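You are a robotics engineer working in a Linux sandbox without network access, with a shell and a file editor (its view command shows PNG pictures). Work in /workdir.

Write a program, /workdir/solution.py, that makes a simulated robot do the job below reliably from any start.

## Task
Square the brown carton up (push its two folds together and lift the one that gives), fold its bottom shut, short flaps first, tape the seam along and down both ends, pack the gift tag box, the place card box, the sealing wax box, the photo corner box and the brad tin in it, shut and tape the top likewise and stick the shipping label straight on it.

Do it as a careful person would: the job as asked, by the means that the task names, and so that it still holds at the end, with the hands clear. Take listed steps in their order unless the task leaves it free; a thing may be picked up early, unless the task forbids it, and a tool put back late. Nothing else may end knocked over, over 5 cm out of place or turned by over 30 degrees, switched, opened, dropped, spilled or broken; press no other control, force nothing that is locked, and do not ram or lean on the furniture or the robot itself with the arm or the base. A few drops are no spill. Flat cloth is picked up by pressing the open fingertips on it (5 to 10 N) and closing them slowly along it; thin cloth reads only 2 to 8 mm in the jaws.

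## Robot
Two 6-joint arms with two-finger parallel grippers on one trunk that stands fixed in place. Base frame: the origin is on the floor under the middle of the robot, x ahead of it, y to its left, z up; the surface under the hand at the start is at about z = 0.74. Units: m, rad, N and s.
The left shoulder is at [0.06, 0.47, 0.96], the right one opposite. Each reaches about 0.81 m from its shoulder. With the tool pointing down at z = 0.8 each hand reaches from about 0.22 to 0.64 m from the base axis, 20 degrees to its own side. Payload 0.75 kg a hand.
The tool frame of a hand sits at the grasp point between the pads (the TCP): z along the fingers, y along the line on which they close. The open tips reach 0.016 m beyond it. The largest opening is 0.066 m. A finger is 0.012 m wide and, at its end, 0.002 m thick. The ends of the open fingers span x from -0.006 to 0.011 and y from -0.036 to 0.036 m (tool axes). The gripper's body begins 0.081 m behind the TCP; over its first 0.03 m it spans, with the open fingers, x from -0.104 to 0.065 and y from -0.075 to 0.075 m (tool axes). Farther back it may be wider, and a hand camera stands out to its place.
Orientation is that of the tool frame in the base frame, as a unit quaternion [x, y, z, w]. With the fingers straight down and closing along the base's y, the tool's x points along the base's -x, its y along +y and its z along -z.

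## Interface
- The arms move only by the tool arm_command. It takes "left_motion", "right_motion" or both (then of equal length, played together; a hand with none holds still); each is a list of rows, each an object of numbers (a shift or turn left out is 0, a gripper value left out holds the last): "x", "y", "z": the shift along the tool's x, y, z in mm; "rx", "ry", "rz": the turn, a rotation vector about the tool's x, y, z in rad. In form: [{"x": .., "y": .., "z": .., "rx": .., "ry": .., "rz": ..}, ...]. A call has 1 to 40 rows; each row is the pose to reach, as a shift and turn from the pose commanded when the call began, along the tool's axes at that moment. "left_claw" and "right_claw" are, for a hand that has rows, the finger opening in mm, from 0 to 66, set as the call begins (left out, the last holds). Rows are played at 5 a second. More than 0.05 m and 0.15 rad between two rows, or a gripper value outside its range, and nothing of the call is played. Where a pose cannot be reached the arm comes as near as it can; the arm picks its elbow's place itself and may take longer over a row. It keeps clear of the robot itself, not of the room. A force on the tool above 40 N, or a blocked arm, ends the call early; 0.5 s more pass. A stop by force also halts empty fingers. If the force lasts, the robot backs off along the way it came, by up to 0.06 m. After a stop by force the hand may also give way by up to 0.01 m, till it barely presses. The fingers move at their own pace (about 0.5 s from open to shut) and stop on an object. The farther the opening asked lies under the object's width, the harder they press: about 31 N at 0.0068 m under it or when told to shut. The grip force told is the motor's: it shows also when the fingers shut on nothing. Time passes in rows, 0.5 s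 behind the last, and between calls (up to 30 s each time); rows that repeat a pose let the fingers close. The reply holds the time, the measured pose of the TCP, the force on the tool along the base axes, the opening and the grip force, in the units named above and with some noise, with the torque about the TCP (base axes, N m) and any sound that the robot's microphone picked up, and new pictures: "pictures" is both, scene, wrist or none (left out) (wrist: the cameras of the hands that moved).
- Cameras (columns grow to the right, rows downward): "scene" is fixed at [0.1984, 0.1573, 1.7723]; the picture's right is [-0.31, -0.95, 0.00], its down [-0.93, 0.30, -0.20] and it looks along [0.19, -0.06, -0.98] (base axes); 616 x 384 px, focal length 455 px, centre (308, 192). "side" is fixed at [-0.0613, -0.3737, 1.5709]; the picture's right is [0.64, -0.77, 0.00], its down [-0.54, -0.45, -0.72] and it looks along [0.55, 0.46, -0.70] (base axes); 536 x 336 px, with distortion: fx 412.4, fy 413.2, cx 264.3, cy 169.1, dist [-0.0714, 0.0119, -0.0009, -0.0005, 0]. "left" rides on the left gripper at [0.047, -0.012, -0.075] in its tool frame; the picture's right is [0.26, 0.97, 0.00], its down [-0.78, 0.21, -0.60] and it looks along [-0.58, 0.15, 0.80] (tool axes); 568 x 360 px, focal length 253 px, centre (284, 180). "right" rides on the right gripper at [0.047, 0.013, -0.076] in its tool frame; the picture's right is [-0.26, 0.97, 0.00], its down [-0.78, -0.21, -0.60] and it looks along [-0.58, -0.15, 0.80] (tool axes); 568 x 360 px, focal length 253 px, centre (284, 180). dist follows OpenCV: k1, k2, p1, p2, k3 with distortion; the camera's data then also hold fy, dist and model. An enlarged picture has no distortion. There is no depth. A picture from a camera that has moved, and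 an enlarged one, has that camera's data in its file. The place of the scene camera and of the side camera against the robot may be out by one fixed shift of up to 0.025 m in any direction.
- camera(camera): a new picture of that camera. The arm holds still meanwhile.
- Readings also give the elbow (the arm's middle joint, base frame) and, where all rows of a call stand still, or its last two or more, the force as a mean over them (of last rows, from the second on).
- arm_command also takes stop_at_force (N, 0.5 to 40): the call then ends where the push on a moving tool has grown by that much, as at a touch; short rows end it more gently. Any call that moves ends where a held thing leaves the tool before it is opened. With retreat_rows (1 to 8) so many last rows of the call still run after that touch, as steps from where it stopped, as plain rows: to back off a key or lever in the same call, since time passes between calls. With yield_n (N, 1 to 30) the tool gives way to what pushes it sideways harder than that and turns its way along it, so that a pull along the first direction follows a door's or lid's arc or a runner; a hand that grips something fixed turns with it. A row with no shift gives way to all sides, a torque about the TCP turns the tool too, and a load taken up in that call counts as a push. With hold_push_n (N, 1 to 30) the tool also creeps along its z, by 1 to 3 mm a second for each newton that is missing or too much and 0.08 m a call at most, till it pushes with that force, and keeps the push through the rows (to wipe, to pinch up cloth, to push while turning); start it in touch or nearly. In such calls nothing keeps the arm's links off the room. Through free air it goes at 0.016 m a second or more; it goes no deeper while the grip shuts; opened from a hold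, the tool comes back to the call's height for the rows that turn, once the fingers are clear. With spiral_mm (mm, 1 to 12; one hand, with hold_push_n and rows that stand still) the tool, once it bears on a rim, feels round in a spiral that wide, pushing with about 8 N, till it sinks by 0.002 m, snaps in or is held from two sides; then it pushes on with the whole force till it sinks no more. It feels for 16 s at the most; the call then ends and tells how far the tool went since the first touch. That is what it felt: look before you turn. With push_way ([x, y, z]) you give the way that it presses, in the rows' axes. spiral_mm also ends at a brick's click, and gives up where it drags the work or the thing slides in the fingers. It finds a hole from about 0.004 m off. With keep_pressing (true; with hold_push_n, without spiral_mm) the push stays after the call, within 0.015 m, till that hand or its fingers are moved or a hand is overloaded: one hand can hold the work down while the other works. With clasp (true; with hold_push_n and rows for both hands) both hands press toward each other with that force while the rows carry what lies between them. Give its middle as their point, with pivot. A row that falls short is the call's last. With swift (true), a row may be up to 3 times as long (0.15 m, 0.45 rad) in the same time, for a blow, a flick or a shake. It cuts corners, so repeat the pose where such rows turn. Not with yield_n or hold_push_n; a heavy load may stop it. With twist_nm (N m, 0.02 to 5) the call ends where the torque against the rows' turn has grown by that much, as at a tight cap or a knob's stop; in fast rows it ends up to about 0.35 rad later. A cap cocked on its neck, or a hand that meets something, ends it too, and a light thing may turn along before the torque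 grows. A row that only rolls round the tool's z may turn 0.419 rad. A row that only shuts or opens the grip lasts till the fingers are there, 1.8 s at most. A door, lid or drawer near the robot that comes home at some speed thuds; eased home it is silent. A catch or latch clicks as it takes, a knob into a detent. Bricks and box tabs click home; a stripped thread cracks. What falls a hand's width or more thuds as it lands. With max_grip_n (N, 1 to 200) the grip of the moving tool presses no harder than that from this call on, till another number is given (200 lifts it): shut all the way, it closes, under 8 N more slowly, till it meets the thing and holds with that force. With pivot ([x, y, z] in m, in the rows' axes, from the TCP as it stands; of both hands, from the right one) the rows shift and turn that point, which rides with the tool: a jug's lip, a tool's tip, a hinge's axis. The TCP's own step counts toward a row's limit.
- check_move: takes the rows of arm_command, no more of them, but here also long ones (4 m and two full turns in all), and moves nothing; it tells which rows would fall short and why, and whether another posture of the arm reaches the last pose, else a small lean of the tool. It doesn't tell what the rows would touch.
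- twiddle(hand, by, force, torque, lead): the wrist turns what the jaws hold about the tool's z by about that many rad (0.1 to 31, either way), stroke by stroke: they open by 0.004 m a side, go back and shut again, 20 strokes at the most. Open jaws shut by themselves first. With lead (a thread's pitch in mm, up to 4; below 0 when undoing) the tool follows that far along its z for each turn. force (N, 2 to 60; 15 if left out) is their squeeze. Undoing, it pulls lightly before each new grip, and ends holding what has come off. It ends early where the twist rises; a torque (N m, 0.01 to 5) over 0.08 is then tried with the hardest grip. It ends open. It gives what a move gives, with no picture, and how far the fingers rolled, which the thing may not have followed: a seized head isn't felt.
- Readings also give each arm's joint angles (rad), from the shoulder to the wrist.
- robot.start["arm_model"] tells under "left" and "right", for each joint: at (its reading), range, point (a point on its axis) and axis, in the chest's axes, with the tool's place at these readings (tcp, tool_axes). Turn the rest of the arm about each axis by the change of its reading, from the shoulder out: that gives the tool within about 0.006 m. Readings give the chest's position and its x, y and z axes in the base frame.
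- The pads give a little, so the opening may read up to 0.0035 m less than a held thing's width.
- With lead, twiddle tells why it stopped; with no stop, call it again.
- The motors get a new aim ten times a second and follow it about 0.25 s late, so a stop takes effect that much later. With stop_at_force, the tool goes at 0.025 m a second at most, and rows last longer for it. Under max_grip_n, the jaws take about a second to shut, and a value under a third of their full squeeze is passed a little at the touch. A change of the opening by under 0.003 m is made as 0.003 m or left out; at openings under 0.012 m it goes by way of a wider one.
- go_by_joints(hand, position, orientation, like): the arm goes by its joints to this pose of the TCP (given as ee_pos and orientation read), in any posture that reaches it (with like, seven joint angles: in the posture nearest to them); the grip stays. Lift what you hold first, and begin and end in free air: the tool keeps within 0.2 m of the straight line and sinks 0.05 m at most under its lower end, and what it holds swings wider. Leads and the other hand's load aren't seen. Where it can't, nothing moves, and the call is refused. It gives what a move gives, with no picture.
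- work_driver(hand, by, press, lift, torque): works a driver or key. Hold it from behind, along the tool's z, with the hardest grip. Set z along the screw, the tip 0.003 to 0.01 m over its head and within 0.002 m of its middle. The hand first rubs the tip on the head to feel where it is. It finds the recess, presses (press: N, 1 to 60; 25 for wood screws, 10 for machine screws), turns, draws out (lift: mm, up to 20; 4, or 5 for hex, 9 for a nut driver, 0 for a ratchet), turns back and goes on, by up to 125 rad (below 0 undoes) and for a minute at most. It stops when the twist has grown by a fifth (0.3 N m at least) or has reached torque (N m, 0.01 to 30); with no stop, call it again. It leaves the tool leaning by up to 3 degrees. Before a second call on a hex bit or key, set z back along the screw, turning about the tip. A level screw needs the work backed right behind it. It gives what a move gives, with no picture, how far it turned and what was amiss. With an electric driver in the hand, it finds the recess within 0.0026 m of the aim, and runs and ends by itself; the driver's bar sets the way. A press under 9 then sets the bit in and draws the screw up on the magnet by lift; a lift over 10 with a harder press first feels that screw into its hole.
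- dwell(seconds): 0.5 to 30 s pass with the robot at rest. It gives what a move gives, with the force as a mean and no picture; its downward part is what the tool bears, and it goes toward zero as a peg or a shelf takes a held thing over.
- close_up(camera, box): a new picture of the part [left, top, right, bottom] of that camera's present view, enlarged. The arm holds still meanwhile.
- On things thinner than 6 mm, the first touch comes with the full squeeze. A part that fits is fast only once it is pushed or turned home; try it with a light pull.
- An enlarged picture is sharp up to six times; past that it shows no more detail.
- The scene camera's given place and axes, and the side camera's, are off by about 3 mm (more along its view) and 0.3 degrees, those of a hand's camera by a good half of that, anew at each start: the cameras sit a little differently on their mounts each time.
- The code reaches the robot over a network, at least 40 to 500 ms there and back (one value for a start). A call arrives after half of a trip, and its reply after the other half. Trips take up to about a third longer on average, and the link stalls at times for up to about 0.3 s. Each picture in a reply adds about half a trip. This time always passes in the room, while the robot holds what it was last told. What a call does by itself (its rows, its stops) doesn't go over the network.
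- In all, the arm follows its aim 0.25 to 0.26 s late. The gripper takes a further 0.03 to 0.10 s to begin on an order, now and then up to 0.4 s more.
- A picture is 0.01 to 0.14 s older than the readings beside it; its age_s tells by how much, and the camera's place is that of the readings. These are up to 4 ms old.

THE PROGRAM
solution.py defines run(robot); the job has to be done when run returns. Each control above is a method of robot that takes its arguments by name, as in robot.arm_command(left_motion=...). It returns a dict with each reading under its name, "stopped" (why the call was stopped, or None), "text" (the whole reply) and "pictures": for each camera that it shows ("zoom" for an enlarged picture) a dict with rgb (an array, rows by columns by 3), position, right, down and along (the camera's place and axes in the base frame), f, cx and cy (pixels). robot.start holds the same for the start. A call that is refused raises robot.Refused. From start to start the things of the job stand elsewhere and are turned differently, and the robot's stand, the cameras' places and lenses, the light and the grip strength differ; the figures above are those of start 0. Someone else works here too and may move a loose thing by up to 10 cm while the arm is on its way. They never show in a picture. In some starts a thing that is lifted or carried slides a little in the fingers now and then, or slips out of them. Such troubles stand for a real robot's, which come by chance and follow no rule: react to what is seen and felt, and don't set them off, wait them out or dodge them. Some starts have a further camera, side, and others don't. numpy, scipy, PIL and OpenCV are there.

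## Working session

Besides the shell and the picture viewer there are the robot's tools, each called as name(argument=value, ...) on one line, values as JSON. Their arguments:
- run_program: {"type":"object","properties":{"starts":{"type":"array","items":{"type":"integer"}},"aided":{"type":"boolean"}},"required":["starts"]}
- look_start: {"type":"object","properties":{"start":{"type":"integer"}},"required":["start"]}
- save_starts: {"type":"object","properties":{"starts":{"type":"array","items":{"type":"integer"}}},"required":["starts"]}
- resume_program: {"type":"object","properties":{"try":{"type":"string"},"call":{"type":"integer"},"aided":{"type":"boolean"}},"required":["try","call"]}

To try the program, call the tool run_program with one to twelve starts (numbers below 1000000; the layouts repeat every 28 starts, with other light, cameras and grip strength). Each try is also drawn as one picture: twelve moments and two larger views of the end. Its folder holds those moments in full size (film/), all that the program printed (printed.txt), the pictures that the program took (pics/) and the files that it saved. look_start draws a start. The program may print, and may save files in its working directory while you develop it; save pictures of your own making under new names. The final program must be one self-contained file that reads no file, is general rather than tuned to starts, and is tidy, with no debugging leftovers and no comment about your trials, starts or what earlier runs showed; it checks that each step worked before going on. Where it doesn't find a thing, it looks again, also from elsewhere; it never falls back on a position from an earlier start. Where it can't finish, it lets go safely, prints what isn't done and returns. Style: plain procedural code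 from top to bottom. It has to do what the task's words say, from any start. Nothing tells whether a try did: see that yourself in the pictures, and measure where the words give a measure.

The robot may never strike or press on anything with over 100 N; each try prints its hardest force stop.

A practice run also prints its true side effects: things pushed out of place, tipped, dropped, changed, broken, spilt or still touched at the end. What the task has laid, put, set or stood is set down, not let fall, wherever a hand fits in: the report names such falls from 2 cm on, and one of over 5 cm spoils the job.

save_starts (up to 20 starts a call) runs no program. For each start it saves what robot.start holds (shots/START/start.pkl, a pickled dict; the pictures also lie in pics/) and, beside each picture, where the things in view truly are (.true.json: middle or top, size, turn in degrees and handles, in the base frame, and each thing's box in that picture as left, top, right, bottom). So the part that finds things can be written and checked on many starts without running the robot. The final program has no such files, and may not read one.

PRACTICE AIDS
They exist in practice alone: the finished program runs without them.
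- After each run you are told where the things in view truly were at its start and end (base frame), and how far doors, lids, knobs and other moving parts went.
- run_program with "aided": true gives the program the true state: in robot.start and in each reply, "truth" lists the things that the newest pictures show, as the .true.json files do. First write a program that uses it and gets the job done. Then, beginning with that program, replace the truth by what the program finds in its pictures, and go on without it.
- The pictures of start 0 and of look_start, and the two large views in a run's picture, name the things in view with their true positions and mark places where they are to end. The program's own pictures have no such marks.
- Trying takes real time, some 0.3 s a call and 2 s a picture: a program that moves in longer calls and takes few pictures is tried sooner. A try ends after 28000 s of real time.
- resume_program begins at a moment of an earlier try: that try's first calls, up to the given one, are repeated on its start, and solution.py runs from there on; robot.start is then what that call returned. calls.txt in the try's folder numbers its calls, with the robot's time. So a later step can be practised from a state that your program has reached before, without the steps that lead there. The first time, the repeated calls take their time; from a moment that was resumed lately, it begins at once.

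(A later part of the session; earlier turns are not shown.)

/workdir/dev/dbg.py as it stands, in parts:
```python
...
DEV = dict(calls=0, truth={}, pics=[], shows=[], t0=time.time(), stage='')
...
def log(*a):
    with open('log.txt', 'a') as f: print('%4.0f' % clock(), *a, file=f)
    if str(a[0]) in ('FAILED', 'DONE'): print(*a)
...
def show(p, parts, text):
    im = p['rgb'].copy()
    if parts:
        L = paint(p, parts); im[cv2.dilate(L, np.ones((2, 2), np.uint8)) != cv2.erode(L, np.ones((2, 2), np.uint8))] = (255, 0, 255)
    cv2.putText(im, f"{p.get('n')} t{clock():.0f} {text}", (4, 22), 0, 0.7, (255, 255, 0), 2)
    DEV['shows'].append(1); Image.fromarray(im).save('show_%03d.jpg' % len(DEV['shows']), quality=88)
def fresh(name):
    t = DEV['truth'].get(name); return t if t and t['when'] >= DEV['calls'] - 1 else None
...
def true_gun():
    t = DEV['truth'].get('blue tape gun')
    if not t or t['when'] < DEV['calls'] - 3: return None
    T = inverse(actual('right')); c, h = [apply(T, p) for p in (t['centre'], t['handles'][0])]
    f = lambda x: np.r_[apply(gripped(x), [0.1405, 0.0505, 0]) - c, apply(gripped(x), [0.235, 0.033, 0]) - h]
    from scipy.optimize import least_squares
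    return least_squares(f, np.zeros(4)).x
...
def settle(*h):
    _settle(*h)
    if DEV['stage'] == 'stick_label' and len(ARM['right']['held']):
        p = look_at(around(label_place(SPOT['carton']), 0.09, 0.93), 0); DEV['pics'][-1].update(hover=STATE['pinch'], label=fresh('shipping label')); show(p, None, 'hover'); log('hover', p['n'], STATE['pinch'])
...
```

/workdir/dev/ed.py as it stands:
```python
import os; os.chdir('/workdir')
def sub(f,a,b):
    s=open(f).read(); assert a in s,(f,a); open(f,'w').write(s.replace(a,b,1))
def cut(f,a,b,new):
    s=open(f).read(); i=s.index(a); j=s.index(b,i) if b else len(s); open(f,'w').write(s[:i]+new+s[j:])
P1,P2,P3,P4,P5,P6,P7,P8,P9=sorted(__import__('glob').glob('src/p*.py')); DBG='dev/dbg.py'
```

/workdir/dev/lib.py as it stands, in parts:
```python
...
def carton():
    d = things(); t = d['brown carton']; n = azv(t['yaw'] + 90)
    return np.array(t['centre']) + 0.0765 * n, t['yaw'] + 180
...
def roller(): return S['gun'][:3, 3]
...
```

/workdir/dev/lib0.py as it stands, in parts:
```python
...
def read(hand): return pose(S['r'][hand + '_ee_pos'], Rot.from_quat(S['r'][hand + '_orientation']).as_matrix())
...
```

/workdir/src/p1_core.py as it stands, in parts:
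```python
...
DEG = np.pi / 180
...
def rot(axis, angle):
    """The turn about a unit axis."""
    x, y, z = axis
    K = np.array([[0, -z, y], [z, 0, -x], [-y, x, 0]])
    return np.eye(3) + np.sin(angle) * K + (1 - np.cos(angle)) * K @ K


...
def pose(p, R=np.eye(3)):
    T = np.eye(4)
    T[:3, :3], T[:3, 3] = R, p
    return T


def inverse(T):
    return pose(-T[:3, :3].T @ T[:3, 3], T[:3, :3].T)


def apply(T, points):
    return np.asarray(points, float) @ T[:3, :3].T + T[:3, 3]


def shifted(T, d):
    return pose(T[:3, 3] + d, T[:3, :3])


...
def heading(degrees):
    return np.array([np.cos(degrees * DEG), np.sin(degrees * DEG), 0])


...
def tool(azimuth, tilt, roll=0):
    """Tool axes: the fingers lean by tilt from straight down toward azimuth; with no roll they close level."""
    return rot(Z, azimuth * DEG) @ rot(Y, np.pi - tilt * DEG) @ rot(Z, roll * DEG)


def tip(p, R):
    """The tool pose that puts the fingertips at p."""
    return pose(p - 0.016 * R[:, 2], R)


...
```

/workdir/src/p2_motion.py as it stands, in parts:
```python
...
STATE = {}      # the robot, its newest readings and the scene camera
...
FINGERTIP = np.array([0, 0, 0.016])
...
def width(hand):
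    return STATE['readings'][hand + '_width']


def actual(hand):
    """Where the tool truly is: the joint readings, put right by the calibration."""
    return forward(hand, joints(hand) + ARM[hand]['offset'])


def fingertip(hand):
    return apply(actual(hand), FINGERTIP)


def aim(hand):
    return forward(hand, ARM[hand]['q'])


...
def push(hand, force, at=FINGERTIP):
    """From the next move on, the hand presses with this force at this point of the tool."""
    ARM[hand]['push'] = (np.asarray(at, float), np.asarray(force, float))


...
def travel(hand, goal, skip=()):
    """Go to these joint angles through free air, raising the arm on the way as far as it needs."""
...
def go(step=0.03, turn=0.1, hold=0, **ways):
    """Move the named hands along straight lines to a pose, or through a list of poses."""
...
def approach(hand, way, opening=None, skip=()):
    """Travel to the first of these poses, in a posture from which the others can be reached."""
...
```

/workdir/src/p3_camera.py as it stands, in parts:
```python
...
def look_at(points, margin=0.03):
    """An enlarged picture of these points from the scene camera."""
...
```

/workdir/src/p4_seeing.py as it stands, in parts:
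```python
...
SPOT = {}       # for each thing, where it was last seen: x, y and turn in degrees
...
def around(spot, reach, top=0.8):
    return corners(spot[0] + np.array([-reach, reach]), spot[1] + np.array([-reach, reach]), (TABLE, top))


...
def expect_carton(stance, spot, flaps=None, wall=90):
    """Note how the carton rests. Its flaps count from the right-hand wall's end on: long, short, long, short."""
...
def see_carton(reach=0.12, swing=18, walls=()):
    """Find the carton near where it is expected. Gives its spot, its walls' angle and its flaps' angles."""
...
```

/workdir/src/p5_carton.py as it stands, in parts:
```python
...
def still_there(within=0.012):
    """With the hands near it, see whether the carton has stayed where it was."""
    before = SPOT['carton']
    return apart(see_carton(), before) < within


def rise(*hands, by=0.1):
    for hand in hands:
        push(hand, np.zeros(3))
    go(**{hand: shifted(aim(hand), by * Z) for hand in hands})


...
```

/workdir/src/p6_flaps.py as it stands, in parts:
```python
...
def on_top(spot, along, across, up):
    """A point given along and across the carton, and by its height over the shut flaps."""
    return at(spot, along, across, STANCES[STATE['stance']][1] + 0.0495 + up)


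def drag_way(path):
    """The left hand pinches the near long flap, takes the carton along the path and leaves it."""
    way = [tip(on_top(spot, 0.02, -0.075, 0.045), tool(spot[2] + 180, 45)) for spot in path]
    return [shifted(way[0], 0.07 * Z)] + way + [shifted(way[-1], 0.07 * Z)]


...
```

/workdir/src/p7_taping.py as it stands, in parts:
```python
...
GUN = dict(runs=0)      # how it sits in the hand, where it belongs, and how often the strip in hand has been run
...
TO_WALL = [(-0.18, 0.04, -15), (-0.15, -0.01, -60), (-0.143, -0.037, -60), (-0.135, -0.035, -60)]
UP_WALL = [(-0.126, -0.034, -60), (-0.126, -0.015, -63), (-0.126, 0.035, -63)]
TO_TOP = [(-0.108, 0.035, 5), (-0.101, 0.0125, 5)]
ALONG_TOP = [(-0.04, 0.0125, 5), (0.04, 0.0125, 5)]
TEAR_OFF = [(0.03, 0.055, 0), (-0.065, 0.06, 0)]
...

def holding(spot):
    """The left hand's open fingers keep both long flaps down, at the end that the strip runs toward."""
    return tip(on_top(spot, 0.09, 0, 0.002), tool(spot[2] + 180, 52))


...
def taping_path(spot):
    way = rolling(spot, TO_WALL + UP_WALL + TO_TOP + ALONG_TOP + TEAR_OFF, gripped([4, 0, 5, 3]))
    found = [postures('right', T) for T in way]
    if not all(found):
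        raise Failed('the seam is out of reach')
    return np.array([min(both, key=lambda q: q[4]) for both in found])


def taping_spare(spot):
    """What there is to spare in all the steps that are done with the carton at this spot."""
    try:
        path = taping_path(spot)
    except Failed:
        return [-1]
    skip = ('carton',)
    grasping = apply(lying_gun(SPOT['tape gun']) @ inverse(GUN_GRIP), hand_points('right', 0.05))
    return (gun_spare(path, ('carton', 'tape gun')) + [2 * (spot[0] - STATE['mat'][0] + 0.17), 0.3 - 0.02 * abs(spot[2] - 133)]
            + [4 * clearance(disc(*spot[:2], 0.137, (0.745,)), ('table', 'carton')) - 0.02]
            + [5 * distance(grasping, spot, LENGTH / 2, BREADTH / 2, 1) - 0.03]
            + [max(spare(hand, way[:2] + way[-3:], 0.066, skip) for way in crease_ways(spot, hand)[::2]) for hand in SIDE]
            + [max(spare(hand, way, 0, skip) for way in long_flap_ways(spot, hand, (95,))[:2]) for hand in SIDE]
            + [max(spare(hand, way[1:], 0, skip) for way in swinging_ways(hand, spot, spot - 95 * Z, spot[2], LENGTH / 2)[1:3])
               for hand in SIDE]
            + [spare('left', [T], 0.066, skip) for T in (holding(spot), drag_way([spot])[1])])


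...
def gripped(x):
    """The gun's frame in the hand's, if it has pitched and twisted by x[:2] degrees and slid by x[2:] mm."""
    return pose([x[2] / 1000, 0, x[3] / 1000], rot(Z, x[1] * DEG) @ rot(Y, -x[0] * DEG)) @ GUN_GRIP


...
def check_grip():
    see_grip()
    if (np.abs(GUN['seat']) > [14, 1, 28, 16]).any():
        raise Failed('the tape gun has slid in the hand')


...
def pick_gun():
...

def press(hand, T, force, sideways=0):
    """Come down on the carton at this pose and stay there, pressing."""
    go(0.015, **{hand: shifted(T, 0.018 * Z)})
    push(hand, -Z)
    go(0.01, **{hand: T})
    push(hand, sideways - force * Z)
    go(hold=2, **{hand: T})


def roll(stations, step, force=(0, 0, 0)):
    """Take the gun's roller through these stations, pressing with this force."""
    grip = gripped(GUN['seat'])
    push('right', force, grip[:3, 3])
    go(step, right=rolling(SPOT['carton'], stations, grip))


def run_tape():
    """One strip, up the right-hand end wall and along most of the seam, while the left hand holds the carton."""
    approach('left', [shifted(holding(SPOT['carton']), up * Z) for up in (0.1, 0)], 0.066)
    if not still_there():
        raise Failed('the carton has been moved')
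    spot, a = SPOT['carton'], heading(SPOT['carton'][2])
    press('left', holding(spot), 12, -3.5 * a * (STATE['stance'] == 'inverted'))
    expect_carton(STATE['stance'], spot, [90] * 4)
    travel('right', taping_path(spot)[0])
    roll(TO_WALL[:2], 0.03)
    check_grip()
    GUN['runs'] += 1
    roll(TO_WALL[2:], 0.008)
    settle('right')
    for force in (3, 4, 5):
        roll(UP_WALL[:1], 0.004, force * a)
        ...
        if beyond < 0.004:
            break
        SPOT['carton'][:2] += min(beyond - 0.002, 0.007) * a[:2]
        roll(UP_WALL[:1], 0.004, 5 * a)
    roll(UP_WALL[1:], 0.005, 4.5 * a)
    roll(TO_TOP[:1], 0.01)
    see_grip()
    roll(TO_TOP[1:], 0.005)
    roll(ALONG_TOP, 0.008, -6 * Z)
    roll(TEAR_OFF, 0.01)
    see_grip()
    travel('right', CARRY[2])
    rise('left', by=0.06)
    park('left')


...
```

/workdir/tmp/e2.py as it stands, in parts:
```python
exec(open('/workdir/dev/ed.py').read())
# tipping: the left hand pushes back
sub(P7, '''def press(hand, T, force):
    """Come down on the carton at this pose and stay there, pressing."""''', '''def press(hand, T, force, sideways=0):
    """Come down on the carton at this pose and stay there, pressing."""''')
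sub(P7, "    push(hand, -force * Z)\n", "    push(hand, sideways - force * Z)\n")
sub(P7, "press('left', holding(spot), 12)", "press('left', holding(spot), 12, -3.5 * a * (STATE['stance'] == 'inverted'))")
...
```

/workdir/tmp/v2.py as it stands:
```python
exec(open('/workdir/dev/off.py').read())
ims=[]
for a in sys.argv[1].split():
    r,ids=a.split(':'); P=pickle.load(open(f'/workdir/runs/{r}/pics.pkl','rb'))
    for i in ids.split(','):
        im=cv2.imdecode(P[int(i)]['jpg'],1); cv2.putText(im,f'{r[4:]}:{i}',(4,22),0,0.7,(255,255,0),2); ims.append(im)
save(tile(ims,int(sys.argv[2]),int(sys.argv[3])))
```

View /workdir/tmp/a.png

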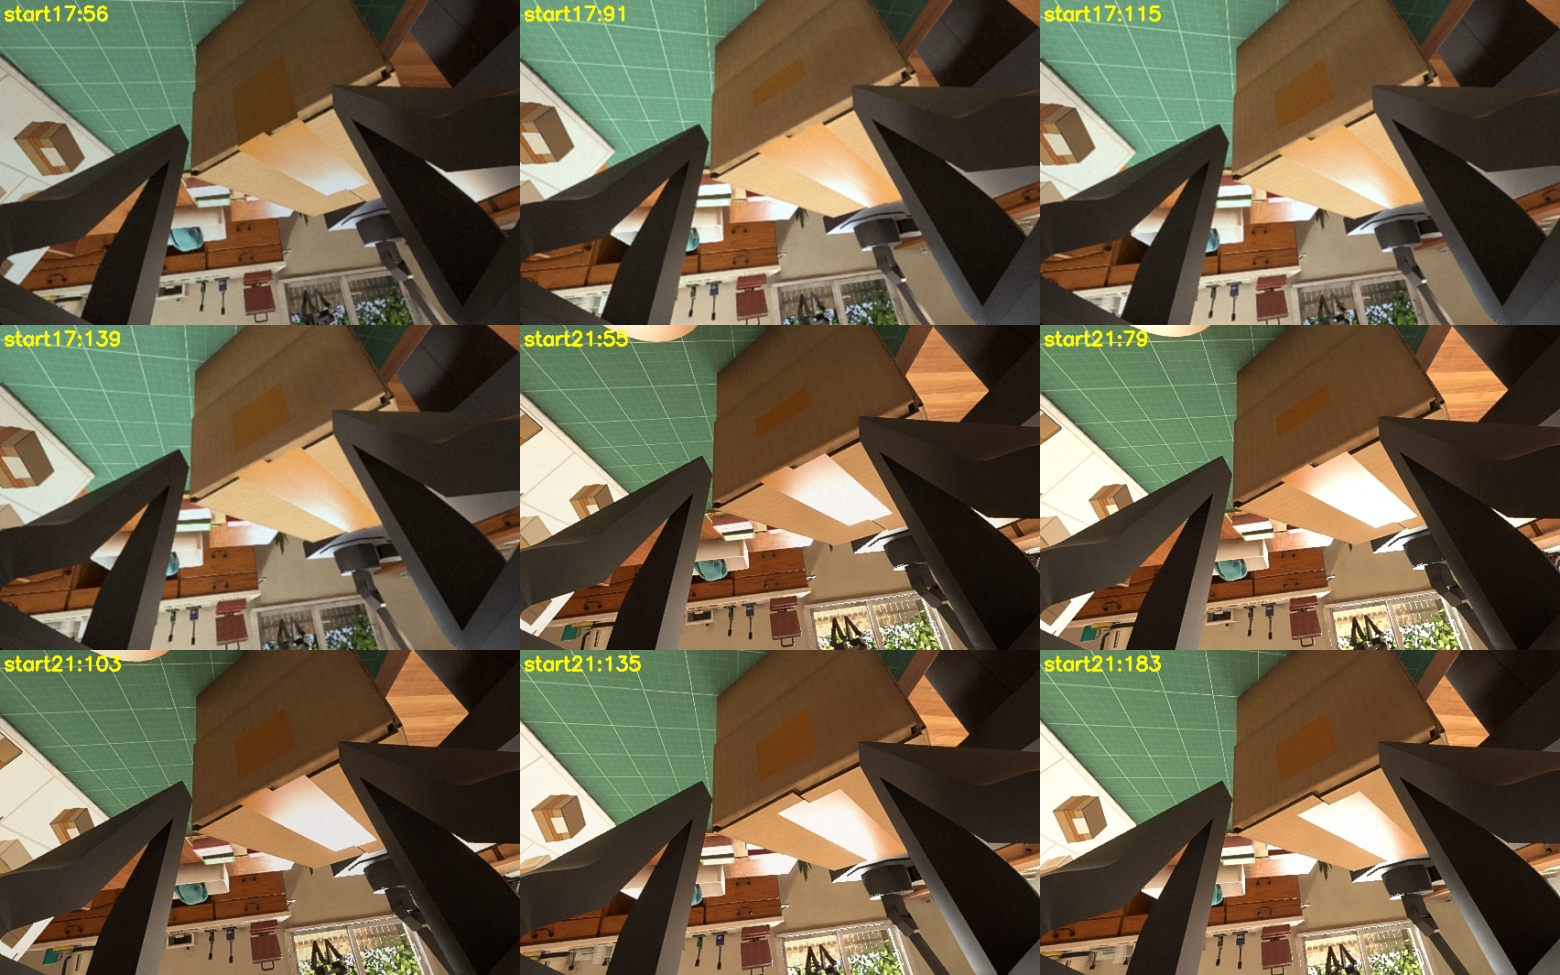

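```bash
cd /workdir; awk '$1>300 && $1<345' runs/119_start21/moves.txt | cut -c1-120
```

```text
 312.2 169 l [ 335   84 1016] err [-0.9  0.  -3.4] push [0. 0. 0.] F [-2.  1.  2.] w66.0
 315.0 171 l [335  84 934] err [ 1.8 -2.   7.2] push [0. 0. 0.] F [ 0. -1.  6.] w66.0
 316.2 172 l [335  84 916] err [ 2.2 -1.2  8.9] push [-0. -0. -1.] F [ 3. -1. 11.] w66.0
 317.6 173 l [335  84 916] err [1.2 0.8 4. ] push [  2.  -3. -12.] F [ 5.  1. 26.] w66.0
 325.2 176 r [ 626 -219  968] err [0.8 1.7 7.6] push [0. 0. 0.] F [-12.  -2.   2.] w21.8
 328.4 179 r [ 616 -205  941] err [1.  0.2 5.9] push [0. 0. 0.] F [ 12.   3. -12.] w21.8
 329.4 180 r [ 616 -205  941] err [-1.4 -1.  -0.6] push [0. 0. 0.] F [ 3.  1. -1.] w21.8
 330.4 181 r [ 616 -205  941] err [ 1.1 -1.7  1. ] push [0. 0. 0.] F [-11.  -6.   0.] w21.8
 331.4 182 r [ 616 -205  941] err [0.2 1.8 1.1] push [0. 0. 0.] F [-12.  -4.   1.] w21.8
 332.9 183 r [ 610 -198  942] err [-2.9  5.3 -4. ] push [-2.  2.  0.] F [ 14.   2. -13.] w21.8
 333.9 184 r [ 610 -198  942] err [-3.8  6.7 -3.3] push [-3.  3.  0.] F [ 15.   1. -13.] w21.8
 335.0 185 r [ 610 -198  942] err [-5.   8.8 -2. ] push [-3.  4.  0.] F [ 14.   0. -11.] w21.8
 336.2 186 r [ 606 -193  942] err [-1.7  3.7 -2.9] push [-3.  4.  0.] F [ 16.  -1. -12.] w21.8
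 339.6 187 r [ 608 -195 1002] err [-6.5 12.9 -5. ] push [-3.  3.  0.] F [  0.  -0. -13.] w21.8
```

```bash
cd /workdir && cat > tmp/extra.py <<'E'
REF={}
def probe(tag):
    c=REF.setdefault('c',SPOT['carton'].copy()); F=inverse(pose(on_top(c,0,0,0),rot(Z,c[2]*DEG)))
    p=look_at(around(c,0.2,0.92),0); show(p,None,tag); o=[]
    for n,t in DEV['truth'].items():
        if fresh(n) and n in ('brown carton','brown carton left wall','brown carton back wall','brown carton left bottom flap','brown carton left top flap'):
            v=apply(F,t['centre'])*1000; o.append('%s %s'%(n[13:] or 'front',np.round((v-REF.setdefault(n,v))[[0,2]],0).astype(int)))
    x=true_gun(); T=actual('right')
    g='' if x is None else 'seat %s roller %s'%(np.round(x,1),np.round(apply(F,(T@gripped(x))[:3,3])*1000).astype(int))
    log('NOTE',tag,'; '.join(o),g,'hand',np.round(apply(F,(T@gripped(GUN['seat']))[:3,3])*1000).astype(int),'left',np.round(apply(F,fingertip('left'))*1000).astype(int),'w%.1f'%(width('right')*1000))
def experiment():
    DEV['stage']='lay_strip'; see_carton(); pick_gun()
    approach('left', [shifted(holding(SPOT['carton']), up * Z) for up in (0.1, 0)], 0.066); still_there(); probe('free')
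    spot, a = SPOT['carton'], heading(SPOT['carton'][2])
    press('left', holding(spot), 12, -3.5 * a); probe('held')
    expect_carton(STATE['stance'], spot, [90] * 4)
    travel('right', taping_path(spot)[0]); roll(TO_WALL[:2], 0.03); check_grip(); roll(TO_WALL[2:], 0.008); settle('right'); probe('near')
    for force in (3, 4, 5):
        roll(UP_WALL[:1], 0.004, force * a); probe('F%d'%force)
    beyond = (fingertip('right') - apply(aim('right'), FINGERTIP)) @ a
    SPOT['carton'][:2] += min(beyond - 0.002, 0.007) * a[:2]
    roll(UP_WALL[:1], 0.004, 5 * a); probe('loop')
    for up,lean in ((-0.025,-61.5),(-0.015,-63),(-0.005,-63),(0.005,-63),(0.035,-63)):
        roll([(-0.126,up,lean)],0.005,4.5*a); probe('up%.3f'%up)
    log('DONE')
E
./mk
```

```text
(no output)
```

resume_program(try="119_start21", call=145, aided=true)

```text
start 21: the program ran to its end; ended at 348 s after 58 calls; force stops 0; side effects: order carton back bottom is still touched; order carton front bottom is still touched; order tape gun is still touched; picture: runs/120_start21/film.png
truly, at the start (base frame, m): brown carton middle [0.433, 0.187, 0.742], turned -69.0 degrees; gift tag box middle [0.553, 0.482, 0.759], turned -90.0 degrees; brown carton inside top [0.394, 0.172, 0.818], turned -69.0 degrees; place card box middle [0.558, 0.392, 0.76], turned -84.0 degrees; sealing wax box middle [0.419, 0.474, 0.757], turned -84.0 degrees; photo corner box middle [0.449, 0.385, 0.758], turned -90.0 degrees; brad tin middle [0.369, 0.381, 0.756], turned -87.0 degrees; shipping label middle [0.509, -0.352, 0.815], turned -73.0 degrees; brown carton back bottom flap middle [0.407, 0.016, 0.751], turned to 0.0 degrees (shut 90.0, open 0.0); brown carton front bottom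 flap middle [0.352, 0.156, 0.742], turned to 0.0 degrees (shut 90.0, open 0.0); brown carton left bottom flap middle [0.343, 0.19, 0.748], turned to 0.0 degrees (shut 90.0, open 0.0); brown carton back wall middle [0.487, 0.048, 0.751], turned to 178.0 degrees (shut 90.0, open 0.0); order tray middle [0.471, 0.432, 0.745], turned -87.0 degrees; brown carton left wall middle [0.42, 0.22, 0.748], turned to 2.0 degrees (shut 90.0, open 0.0); brown carton back top flap middle [0.568, 0.079, 0.751], turned to 0.0 degrees (shut 90.0, open 0.0); blue tape gun middle [0.519, -0.157, 0.769], turned 3.0 degrees
truly, at the end (base frame, m): brown carton middle [0.331, -0.032, 0.864], turned -49.0 degrees; gift tag box middle [0.553, 0.482, 0.759], turned -90.0 degrees; brown carton inside top [0.389, 0.018, 0.906], turned -49.0 degrees; place card box middle [0.558, 0.392, 0.76], turned -84.0 degrees; sealing wax box middle [0.419, 0.474, 0.757], turned -84.0 degrees; photo corner box middle [0.449, 0.385, 0.758], turned -90.0 degrees; brad tin middle [0.369, 0.381, 0.756], turned -87.0 degrees; shipping label middle [0.509, -0.352, 0.815], turned -73.0 degrees; brown carton left bottom flap middle [0.341, 0.071, 0.906], turned to 92.8 degrees (shut 90.0, open 0.0); brown carton left wall middle [0.318, 0.1, 0.864], turned to 87.4 degrees (shut 90.0, open 0.0); blue tape gun middle [0.56, -0.175, 0.963], turned 132.0 degrees; brown carton front bottom flap middle [0.36, -0.007, 0.912], turned to 90.4 degrees (shut 90.0, open 0.0); brown carton back bottom flap middle [0.422, 0.039, 0.912], turned to 90.4 degrees (shut 90.0, open 0.0); brown carton back wall middle [0.451, 0.064, 0.864], turned to 92.6 degrees (shut 90.0, open 0.0); brown carton left top flap middle [0.318, 0.1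, 0.781], turned to -0.0 degrees (shut 90.0, open 0.0); brown carton right bottom flap middle [0.44, -0.039, 0.906], turned to 94.8 degrees (shut 90.0, open 0.0)
truly, parts that move: brown carton back bottom flap turns from 90 (shut) to 0 (open) degrees: 0 at the start, -1.5 to 90.4 on the way, 90.4 at the end; brown carton front bottom flap turns from 90 (shut) to 0 (open) degrees: 0 at the start, -1.5 to 90.4 on the way, 90.4 at the end; brown carton left bottom flap turns from 90 (shut) to 0 (open) degrees: 0 at the start, 0 to 161.4 on the way, 92.8 at the end; brown carton back wall turns from 90 (shut) to 0 (open) degrees: 178 at the start, 55.1 to 178 on the way, 92.6 at the end; brown carton left wall turns from 90 (shut) to 0 (open) degrees: 2 at the start, 2 to 124.9 on the way, 87.4 at the end; brown carton back top flap turns from 90 (shut) to 0 (open) degrees: 0 at the start, 0 to 2.2 on the way, 2.1 at the end; brown carton front top flap turns from 90 (shut) to 0 (open) degrees: 0 at the start, -0.1 to 0.6 on the way, 0.2 at the end; brown carton left top flap turns from 90 (shut) to 0 (open) degrees: 0 at the start, 0 to 0 on the way, -0 at the end
DONE
```

```bash
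cd /workdir && grep -E "NOTE|FAIL" runs/120_start21/log.txt | cut -c1-250
```

```text
 311 NOTE free front [0 0]; back wall [0 0]; left bottom flap [0 0]; left wall [0 0]; left top flap [0 0] seat [-3.2 -0.7  3.8  0.8] roller [-391   25  119] hand [-383   30  121] left [90  2 98] w21.8
 317 NOTE held front [1 0]; back wall [0 0]; left bottom flap [0 0]; left wall [1 0]; left top flap [ 1 -1] seat [-2.8 -0.2  3.4  1.1] roller [-391   23  121] hand [-383   30  123] left [90 -4  6] w21.8
 331 NOTE near front [1 0]; back wall [0 0]; left bottom flap [0 0]; left wall [1 0]; left top flap [ 1 -1] seat [-2.8 -0.2  3.9  0.9] roller [-138   -3  -36] hand [-139   -1  -34] left [90 -4  6] w21.8
 333 NOTE F3 front [5 3]; back wall [6 4]; left bottom flap [7 1]; left wall [ 5 -1]; left top flap [ 2 -1] seat [-2.5  0.2  3.9  0.3] roller [-120   -2  -35] hand [-123    0  -35] left [90 -4  6] w21.8
 335 NOTE F4 front [7 4]; back wall [7 5]; left bottom flap [9 1]; left wall [ 6 -1]; left top flap [ 2 -2] seat [-3.  -0.5  4.4  0.3] roller [-120   -1  -39] hand [-122    0  -36] left [90 -4  5] w21.8
 336 NOTE F5 front [8 5]; back wall [9 7]; left bottom flap [12  1]; left wall [ 9 -2]; left top flap [ 3 -2] seat [-2.7 -0.4  3.9  0.7] roller [-117   -1  -38] hand [-119    1  -36] left [90 -4  6] w21.8
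 338 NOTE loop front [11  6]; back wall [10  8]; left bottom flap [13  1]; left wall [11 -2]; left top flap [ 3 -2] seat [-2.   0.2  3.5  0.4] roller [-116   -3  -35] hand [-117    1  -34] left [90 -3  6] w21.8
 339 NOTE up-0.025 front [11  7]; back wall [12  9]; left bottom flap [15  1]; left wall [11 -2]; left top flap [ 3 -2] seat [-2.6  0.   3.4  0.4] roller [-115   -1  -33] hand [-116    1  -32] left [90 -3  6] w21.8
 341 NOTE up-0.015 front [13  7]; back wall [13 10]; left bottom flap [16  1]; left wall [12 -2]; left top flap [ 4 -3] seat [-2.6  0.1  3.9  0.4] roller [-113    1  -24] hand [-115    3  -23] left [90 -3  7] w21.8
 343 NOTE up-0.005 front [11  7]; back wall [12  9]; left bottom flap [15  1]; left wall [11 -2]; left top flap [ 3 -2] seat [-2.6  0.1  4.3  0.1] roller [-113    0  -13] hand [-115    2  -12] left [90 -3  6] w21.8
 345 NOTE up0.005 front [11  6]; back wall [10  8]; left bottom flap [13  1]; left wall [11 -2]; left top flap [ 3 -2] seat [-2.5 -0.   4.1  0.5] roller [-113   -1   -3] hand [-115    2   -2] left [90 -3  6] w21.8
 347 NOTE up0.035 front [1 0]; back wall [1 0]; left bottom flap [1 0]; left wall [1 0]; left top flap [ 1 -1] seat [-3.1  0.2  4.2  1. ] roller [-105    2   31] hand [-107    3   32] left [90 -3  6] w21.8
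```

```bash
cd /workdir && cat > tmp/e.py <<'E'
exec(open('/workdir/dev/ed.py').read())
sub(P7,'''def holding(spot):
    """The left hand's open fingers keep both long flaps down, at the end that the strip runs toward."""
    return tip(on_top(spot, 0.09, 0, 0.002), tool(spot[2] + 180, 52))''','''def holding(spot, along=0.09):
    """The left hand's open fingers keep both long flaps down, ahead of the strip."""
    return tip(on_top(spot, along, 0, 0.002), tool(spot[2] + 180, 52))''')
sub(P7,"def press(hand, T, force, sideways=0):","def press(hand, T, force):")
sub(P7,"push(hand, sideways - force * Z)","push(hand, -force * Z)")
sub(P7,"ALONG_TOP = [(-0.04, 0.0125, 5), (0.04, 0.0125, 5)]","ALONG_TOP = [(-0.055, 0.0125, 5), (0.04, 0.0125, 5)]")
sub(P7,'''while the left hand holds the carton."""''','''while the left hand holds the carton.

    It first holds it in the middle, so that the roller can't tip it, and later makes way for the roller."""''')
sub(P7,"""    press('left', holding(spot), 12, -3.5 * a * (STATE['stance'] == 'inverted'))
""","""    go(left=shifted(holding(spot, 0.005), 0.09 * Z))
    press('left', holding(spot, 0.005), 12)
""")
sub(P7,"""    roll(ALONG_TOP, 0.008, -6 * Z)
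""","""    roll(ALONG_TOP[:1], 0.008, -6 * Z)
    rise('left', by=0.018)
    press('left', holding(spot), 12)
    roll(ALONG_TOP[1:], 0.008, -6 * Z)
""")
sub(P7,"for T in (holding(spot), drag_way([spot])[1])])","for T in (holding(spot), holding(spot, 0), drag_way([spot])[1])])")
E
python3 tmp/e.py; rm tmp/extra.py; ./mk 3; sed -n '/MARK lay_strip3/,$p' runs/119_start27/log.txt | cut -c1-210 | head -24; echo; sed -n '/MARK lay_strip /,/MARK turn/p' runs/119_start22/log.txt | cut -c1-190 | head -34
```

```text
 976 MARK lay_strip3 call 597 real 717
 976 carton 150 upright [399 -58] 138.5 [92 45 90 47 90] m0.82 d [ 1 -1] 
 976 tape gun scene 151 [ 524 -311] 3.5 m0.95
 976 tape gun scene 152 [ 524 -311] 3.5 m0.97
 985 tape gun right 153 [ 525 -313] 2.5 m0.95
 999 grip 154 F33 seat [ 0.8 -0.  -2.   3. ] w21.9 roller [-218  250  -13] true [ 0.4  0.2 -1.1  1.8] [-219  252  -13]
1005 grip 156 F33 seat [-0.2  0.   0.1  0.9] w21.9 roller [-332   28  191] true [0.3 0.1 0.4 0.9] [-333   26  191]
1012 carton 158 upright [399 -58] 138.5 [92 45 90 47 90] m0.82 d [0 0] {'bb': 90, 'fb': 90, 'bt': 44, 'ft': 45, 'lt': 96, 'rb': 90, 'rt': 94}
1017 REFUSED go_by_joints right it found no way there; nothing moved [ 0.38  0.05  1.43  1.55 -0.45 -1.57] [ 0.3   0.12  0.    1.58  0.25 -0.62 -0.24]
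1023 heard: thud
1023 STOP go_by_joints stopped (right hand): the held thing left the tool; the commanded pose is n l [332   2 847] F[0 2 3] r [ 591 -219 1146] F[2 0 1]
1027 FAILED lay_strip3 lay_strip Failed the tape gun has left the hand ['lay_strip:1866', 'run_tape:1808', 'check_grip:1713', 'see_grip:2206', 'see_grip:1706']
1040 carton 159 upright [394 -55] 137.0 [93 78 90 90 90] m0.86 d [-5  3] 
1040 tape gun scene 160 [ 619 -405] 15.5 m0.09
1040 tape gun scene 161 [ 624 -404] 15.5 m0.09
1040 tape gun scene 162 [ 636 -437] 0.0 m0.09
1040 tape gun scene 163 [ 631 -419] 8.5 m0.09
1045 tape gun right 164 [ 619 -438] -0.2 m0.18
1048 tape gun right 165 [ 636 -436] -8.2 m0.11
1050 tape gun right 166 [ 519 -427] 7.5 m0.32
1053 tape gun right 167 [ 478 -427] -20.5 m-0.05
1056 tape gun right 168 [ 482 -428] -22.5 m-0.01
1058 tape gun right 169 [ 442 -413] -32.5 m-0.02
1061 tape gun right 170 [ 604 -403] 19.5 m0.11

 294 MARK lay_strip call 192 real 218
 294 carton 39 inverted [383 -23] 136.4 [86 68 90 59 91] m0.92 d [0 0] 
 294 tape gun scene 40 [ 449 -239] -2.0 m0.93
 294 tape gun scene 41 [ 449 -238] -2.0 m0.95
 302 tape gun right 42 [ 450 -240] -3.0 m0.94
 314 grip 43 F33 seat [-13.2   0.   16.9  20.7] w21.6 roller [-203  253  -89] true [-12.7   1.7  15.3  19.4] [-201  258  -86]
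 314 FAILED lay_strip lay_strip Failed the tape gun has slid in the hand ['lay_strip:1865', 'pick_gun:1750', 'check_grip:1715']
 316 grip 45 F33 seat [-13.3   0.   16.7  21.6] w21.6 roller [-206  243   -7] true [-12.8   1.4  15.3  20. ] [-204  246   -6]
 321 grip 47 F33 seat [-13.    0.   17.1  21.6] w21.6 roller [-169  243  -84] true [-12.2   1.   16.8  20.2] [-167  245  -84]
 336 tape gun scene 49 [ 452 -245] -6.0 m0.93
 336 tape gun scene 50 [ 452 -244] -6.0 m0.95
 336 carton 51 inverted [383 -23] 136.4 [86 68 90 59 91] m0.92 d [0 0] 
 336 tape gun scene 52 [ 452 -244] -6.0 m0.93
 336 tape gun scene 53 [ 452 -244] -6.0 m0.95
 344 tape gun right 54 [ 454 -246] -7.0 m0.93
 355 grip 55 F33 seat [-0.7 -0.  -0.4  2.6] w21.6 roller [-155  241  -83] true [-0.5  1.   0.6  1.2] [-154  244  -84]
 361 grip 57 F33 seat [-0.  -0.   0.2  2.1] w21.6 roller [-368   30  112] true [ 0.2 -0.3  0.3  4.5] [-370   29  112]
 367 carton 59 inverted [382 -23] 136.4 [86 66 88 59 90] m0.92 d [-1  0] {'bb': 45, 'fb': 45, 'lb': 93, 'lw': 87, 'rb': 93}
 378 grip 60 F33 seat [-0.8  0.   1.9  1.3] w21.6 roller [-154    4   -8] true [-0.4  0.1  0.   4.5] [-156   -1   -6]
 383 heard: rip
 385 heard: rip
 388 heard: rip
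 393 grip 62 F33 seat [-1.1  0.   1.6  0.4] w21.6 roller [-108    0   38] true [-0.   0.   0.8  4.9] [-108   -8   39]
 399 heard: rip, rip, rip
 403 heard: rip, snap
 403 grip 64 F33 seat [-1.  -0.  -0.4  0.5] w21.6 roller [-67   1  60] true [-0.1  0.7 -0.9  4.4] [-64  -5  61]
 416 grip 66 F33 seat [ 0.2  0.  -2.1  2.1] w21.6 roller [-64 114 128] true [-0.3  0.8 -1.1  2.2] [-64 117 128]
 420 grip 68 F32 seat [-0.2 -0.  -0.7  3.4] w21.6 roller [-209  237  -87] true [-0.   0.3 -0.6  0.1] [-212  239  -86]
 436 tape gun scene 70 [ 451 -241] -2.5 m0.93
 436 tape gun scene 71 [ 451 -241] -2.5 m0.95
 436 carton 72 inverted [383 -23] 136.4 [86 90 90 90 92] m0.98 d [ 3 -2] 
 436 taped scene 73 [0. 0.]
 440 taped right 74 [1. 1.]
 442 carton 75 inverted [382 -23] 136.4 [86 90 90 90 90] m0.98 d [-1  0] 
```

resume_program(try="119_start21", call=145, aided=true)

```text
start 21: the program ran to its end; ended at 606 s after 198 calls; force stops 0; side effects: none; picture: runs/121_start21/film.png
truly, at the start (base frame, m): brown carton middle [0.433, 0.187, 0.742], turned -69.0 degrees; gift tag box middle [0.553, 0.482, 0.759], turned -90.0 degrees; brown carton inside top [0.394, 0.172, 0.818], turned -69.0 degrees; place card box middle [0.558, 0.392, 0.76], turned -84.0 degrees; sealing wax box middle [0.419, 0.474, 0.757], turned -84.0 degrees; photo corner box middle [0.449, 0.385, 0.758], turned -90.0 degrees; brad tin middle [0.369, 0.381, 0.756], turned -87.0 degrees; shipping label middle [0.509, -0.352, 0.815], turned -73.0 degrees; brown carton back bottom flap middle [0.407, 0.016, 0.751], turned to 0.0 degrees (shut 90.0, open 0.0); brown carton front bottom flap middle [0.352, 0.156, 0.742], turned to 0.0 degrees (shut 90.0, open 0.0); brown carton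 left bottom flap middle [0.343, 0.19, 0.748], turned to 0.0 degrees (shut 90.0, open 0.0); brown carton back wall middle [0.487, 0.048, 0.751], turned to 178.0 degrees (shut 90.0, open 0.0); order tray middle [0.471, 0.432, 0.745], turned -87.0 degrees; brown carton left wall middle [0.42, 0.22, 0.748], turned to 2.0 degrees (shut 90.0, open 0.0); brown carton back top flap middle [0.568, 0.079, 0.751], turned to 0.0 degrees (shut 90.0, open 0.0); blue tape gun middle [0.519, -0.157, 0.769], turned 3.0 degrees
truly, at the end (base frame, m): brown carton middle [0.443, 0.07, 0.864], turned 137.0 degrees; gift tag box middle [0.553, 0.482, 0.759], turned -90.0 degrees; brown carton inside top [0.391, 0.014, 0.906], turned 137.0 degrees; place card box middle [0.558, 0.392, 0.76], turned -84.0 degrees; sealing wax box middle [0.419, 0.474, 0.757], turned -84.0 degrees; photo corner box middle [0.449, 0.385, 0.758], turned -90.0 degrees; brad tin middle [0.369, 0.381, 0.756], turned -87.0 degrees; shipping label middle [0.509, -0.352, 0.815], turned -73.0 degrees
truly, parts that move: brown carton back bottom flap turns from 90 (shut) to 0 (open) degrees: 0 at the start, 0 to 90.5 on the way, 90.4 at the end; brown carton front bottom flap turns from 90 (shut) to 0 (open) degrees: 0 at the start, 0 to 90.4 on the way, 90.4 at the end; brown carton left bottom flap turns from 90 (shut) to 0 (open) degrees: 0 at the start, 0 to 92.8 on the way, 92.8 at the end; brown carton back wall turns from 90 (shut) to 0 (open) degrees: 178 at the start, 92.6 to 178 on the way, 92.6 at the end; brown carton left wall turns from 90 (shut) to 0 (open) degrees: 2 at the start, 2 to 87.4 on the way, 87.4 at the end; brown carton back top flap turns from 90 (shut) to 0 (open) degrees: 0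 at the start, 0 to 0.8 on the way, 0.8 at the end; brown carton right wall turns from 90 (shut) to 0 (open) degrees: 87.4 at the start, 87.4 to 87.4 on the way, 87.4 at the end; brown carton right top flap turns from 90 (shut) to 0 (open) degrees: 0 at the start, 0 to 0 on the way, 0 at the end
DONE []
```

```bash
cd /workdir && grep -E "taped|FAIL|carton" runs/121_start21/log.txt | cut -c1-100; python3 tmp/w1.py 121 4
```

```text
 272 carton 0 inverted [393  16] 130.5 [ 88  47  85  49 100] m0.88 d [0 1] 
 311 carton 8 inverted [393  17] 130.5 [ 88  48  84  47 104] m0.83 d [0 1] {'rb': 95, 'fb': 45, 'bb'
 397 carton 21 inverted [393  14] 130.5 [87 90 90 90 86] m0.90 d [-1 -2] 
 397 taped scene 22 [1. 1.]
 403 taped right 23 [1. 1.]
 414 carton 26 inverted [393  15] 130.5 [87 90 90 90 86] m0.90 d [1 0] {'rb': 95, 'fb': 90, 'bb': 90
 425 carton 27 inverted [396   3] 41.0 [89 90 90 89 90] m0.89 d [ 7 -9] {'rb': 95, 'fb': 90, 'bb': 9
 434 carton 28 inverted [397   3] 41.0 [89 92 90 90 90] m0.88 d [1 0] {'rb': 95, 'fb': 90, 'bb': 90,
 444 carton 29 inverted [406  -3] -44.7 [86 89 90 90 90] m0.87 d [ 8 -8] {'rb': 94, 'fb': 90, 'bb': 
 455 carton 30 inverted [405  -3] -45.2 [86 90 87 90 90] m0.84 d [-1  0] {'rb': 94, 'fb': 90, 'bb': 
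 465 carton 31 inverted [389  17] -43.5 [90 87 90 90 90] m0.90 d [3 0] {'rb': 94, 'fb': 90, 'bb': 90
 471 carton 32 inverted [389  17] 137.0 [87 90 90 90 90] m0.91 d [0 0] 
 509 carton 40 inverted [388  18] 137.0 [88 90 90 90 90] m0.85 d [-1  1] {'rb': 94, 'fb': 90, 'bb': 
 595 carton 53 inverted [390  15] 137.0 [86 87 90 90 85] m0.91 d [ 2 -2] 
 595 taped scene 54 [1. 1.]
 601 taped right 55 [1. 1.]
21 393 17 130 F33 true seat [-1.7  3.5  0.8] true-est [ 2 -4  0] err a [ 0.7  1.9  1.9  2.1 15.6] z [-2.3 -3.7 -5.1] [1. 1.]
21 388 18 137 F33 true seat [-0.5  4.4  1. ] true-est [ 1 -2 -2] err a [-1.2 -0.1  0.2  0.9 14. ] z [ 0.8  0.4 -0.4] [1. 1.]
```

```bash
cd /workdir && ls runs/119_start27/film | tr '\n' ' '; grep -n "FAILED\|thud\|STOP" runs/119_start22/log.txt | cut -c1-200; python3 tmp/v2.py "119_start27:158,159,160,162,164,166" 3 520
```

```text
00_0s.png 01_32s.png 02_82s.png 03_125s.png 04_184s.png 05_254s.png 06_398s.png 07_555s.png 08_688s.png 09_807s.png 10_997s.png 11_1141s.png 30: 260 STOP arm_command stopped in row 2 (left hand): the held thing left the tool; the commanded p l [318  62 884] F[ 1 -1  0] r [490 -67 888] F[-3  0  0]
40: 314 FAILED lay_strip lay_strip Failed the tape gun has slid in the hand ['lay_strip:1865', 'pick_gun:1750', 'check_grip:1715']
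92: 567 STOP arm_command stopped in row 9 (right hand): the held thing left the tool; the commanded  l [ 265  705 1021] F[2 3 3] r [ 283 -253  811] F[2 2 0]
93: 574 FAILED lay_strip lay_strip Failed the tape gun has left the hand ['lay_strip:1865', 'pick_gun:1750', 'check_grip:1713', 'see_grip:2206', 'see_grip:1706']
237:1370 STOP arm_command stopped in row 3 (right hand): the held thing left the tool; the commanded  l [325 120 816] F[-1  4  0] r [475 -28 813] F[-7 -7 -2]
238:1374 STOP arm_command stopped in row 3 (right hand): the held thing left the tool; the commanded  l [324 122 813] F[-3  5  1] r [479 -27 813] F[-5 -5  0]
401:2150 FAILED stick_label stick_label Failed the label is not to be seen ['stick_label:2081', 'peel_label:2018', 'look_for:1012']
416:2180 FAILED stick_label stick_label Failed the label is not to be seen ['stick_label:2081', 'peel_label:2018', 'look_for:1012']
431:2210 FAILED stick_label stick_label Failed the label is not to be seen ['stick_label:2081', 'peel_label:2018', 'look_for:1012']
446:2241 FAILED stick_label stick_label Failed the label is not to be seen ['stick_label:2081', 'peel_label:2018', 'look_for:1012']
```

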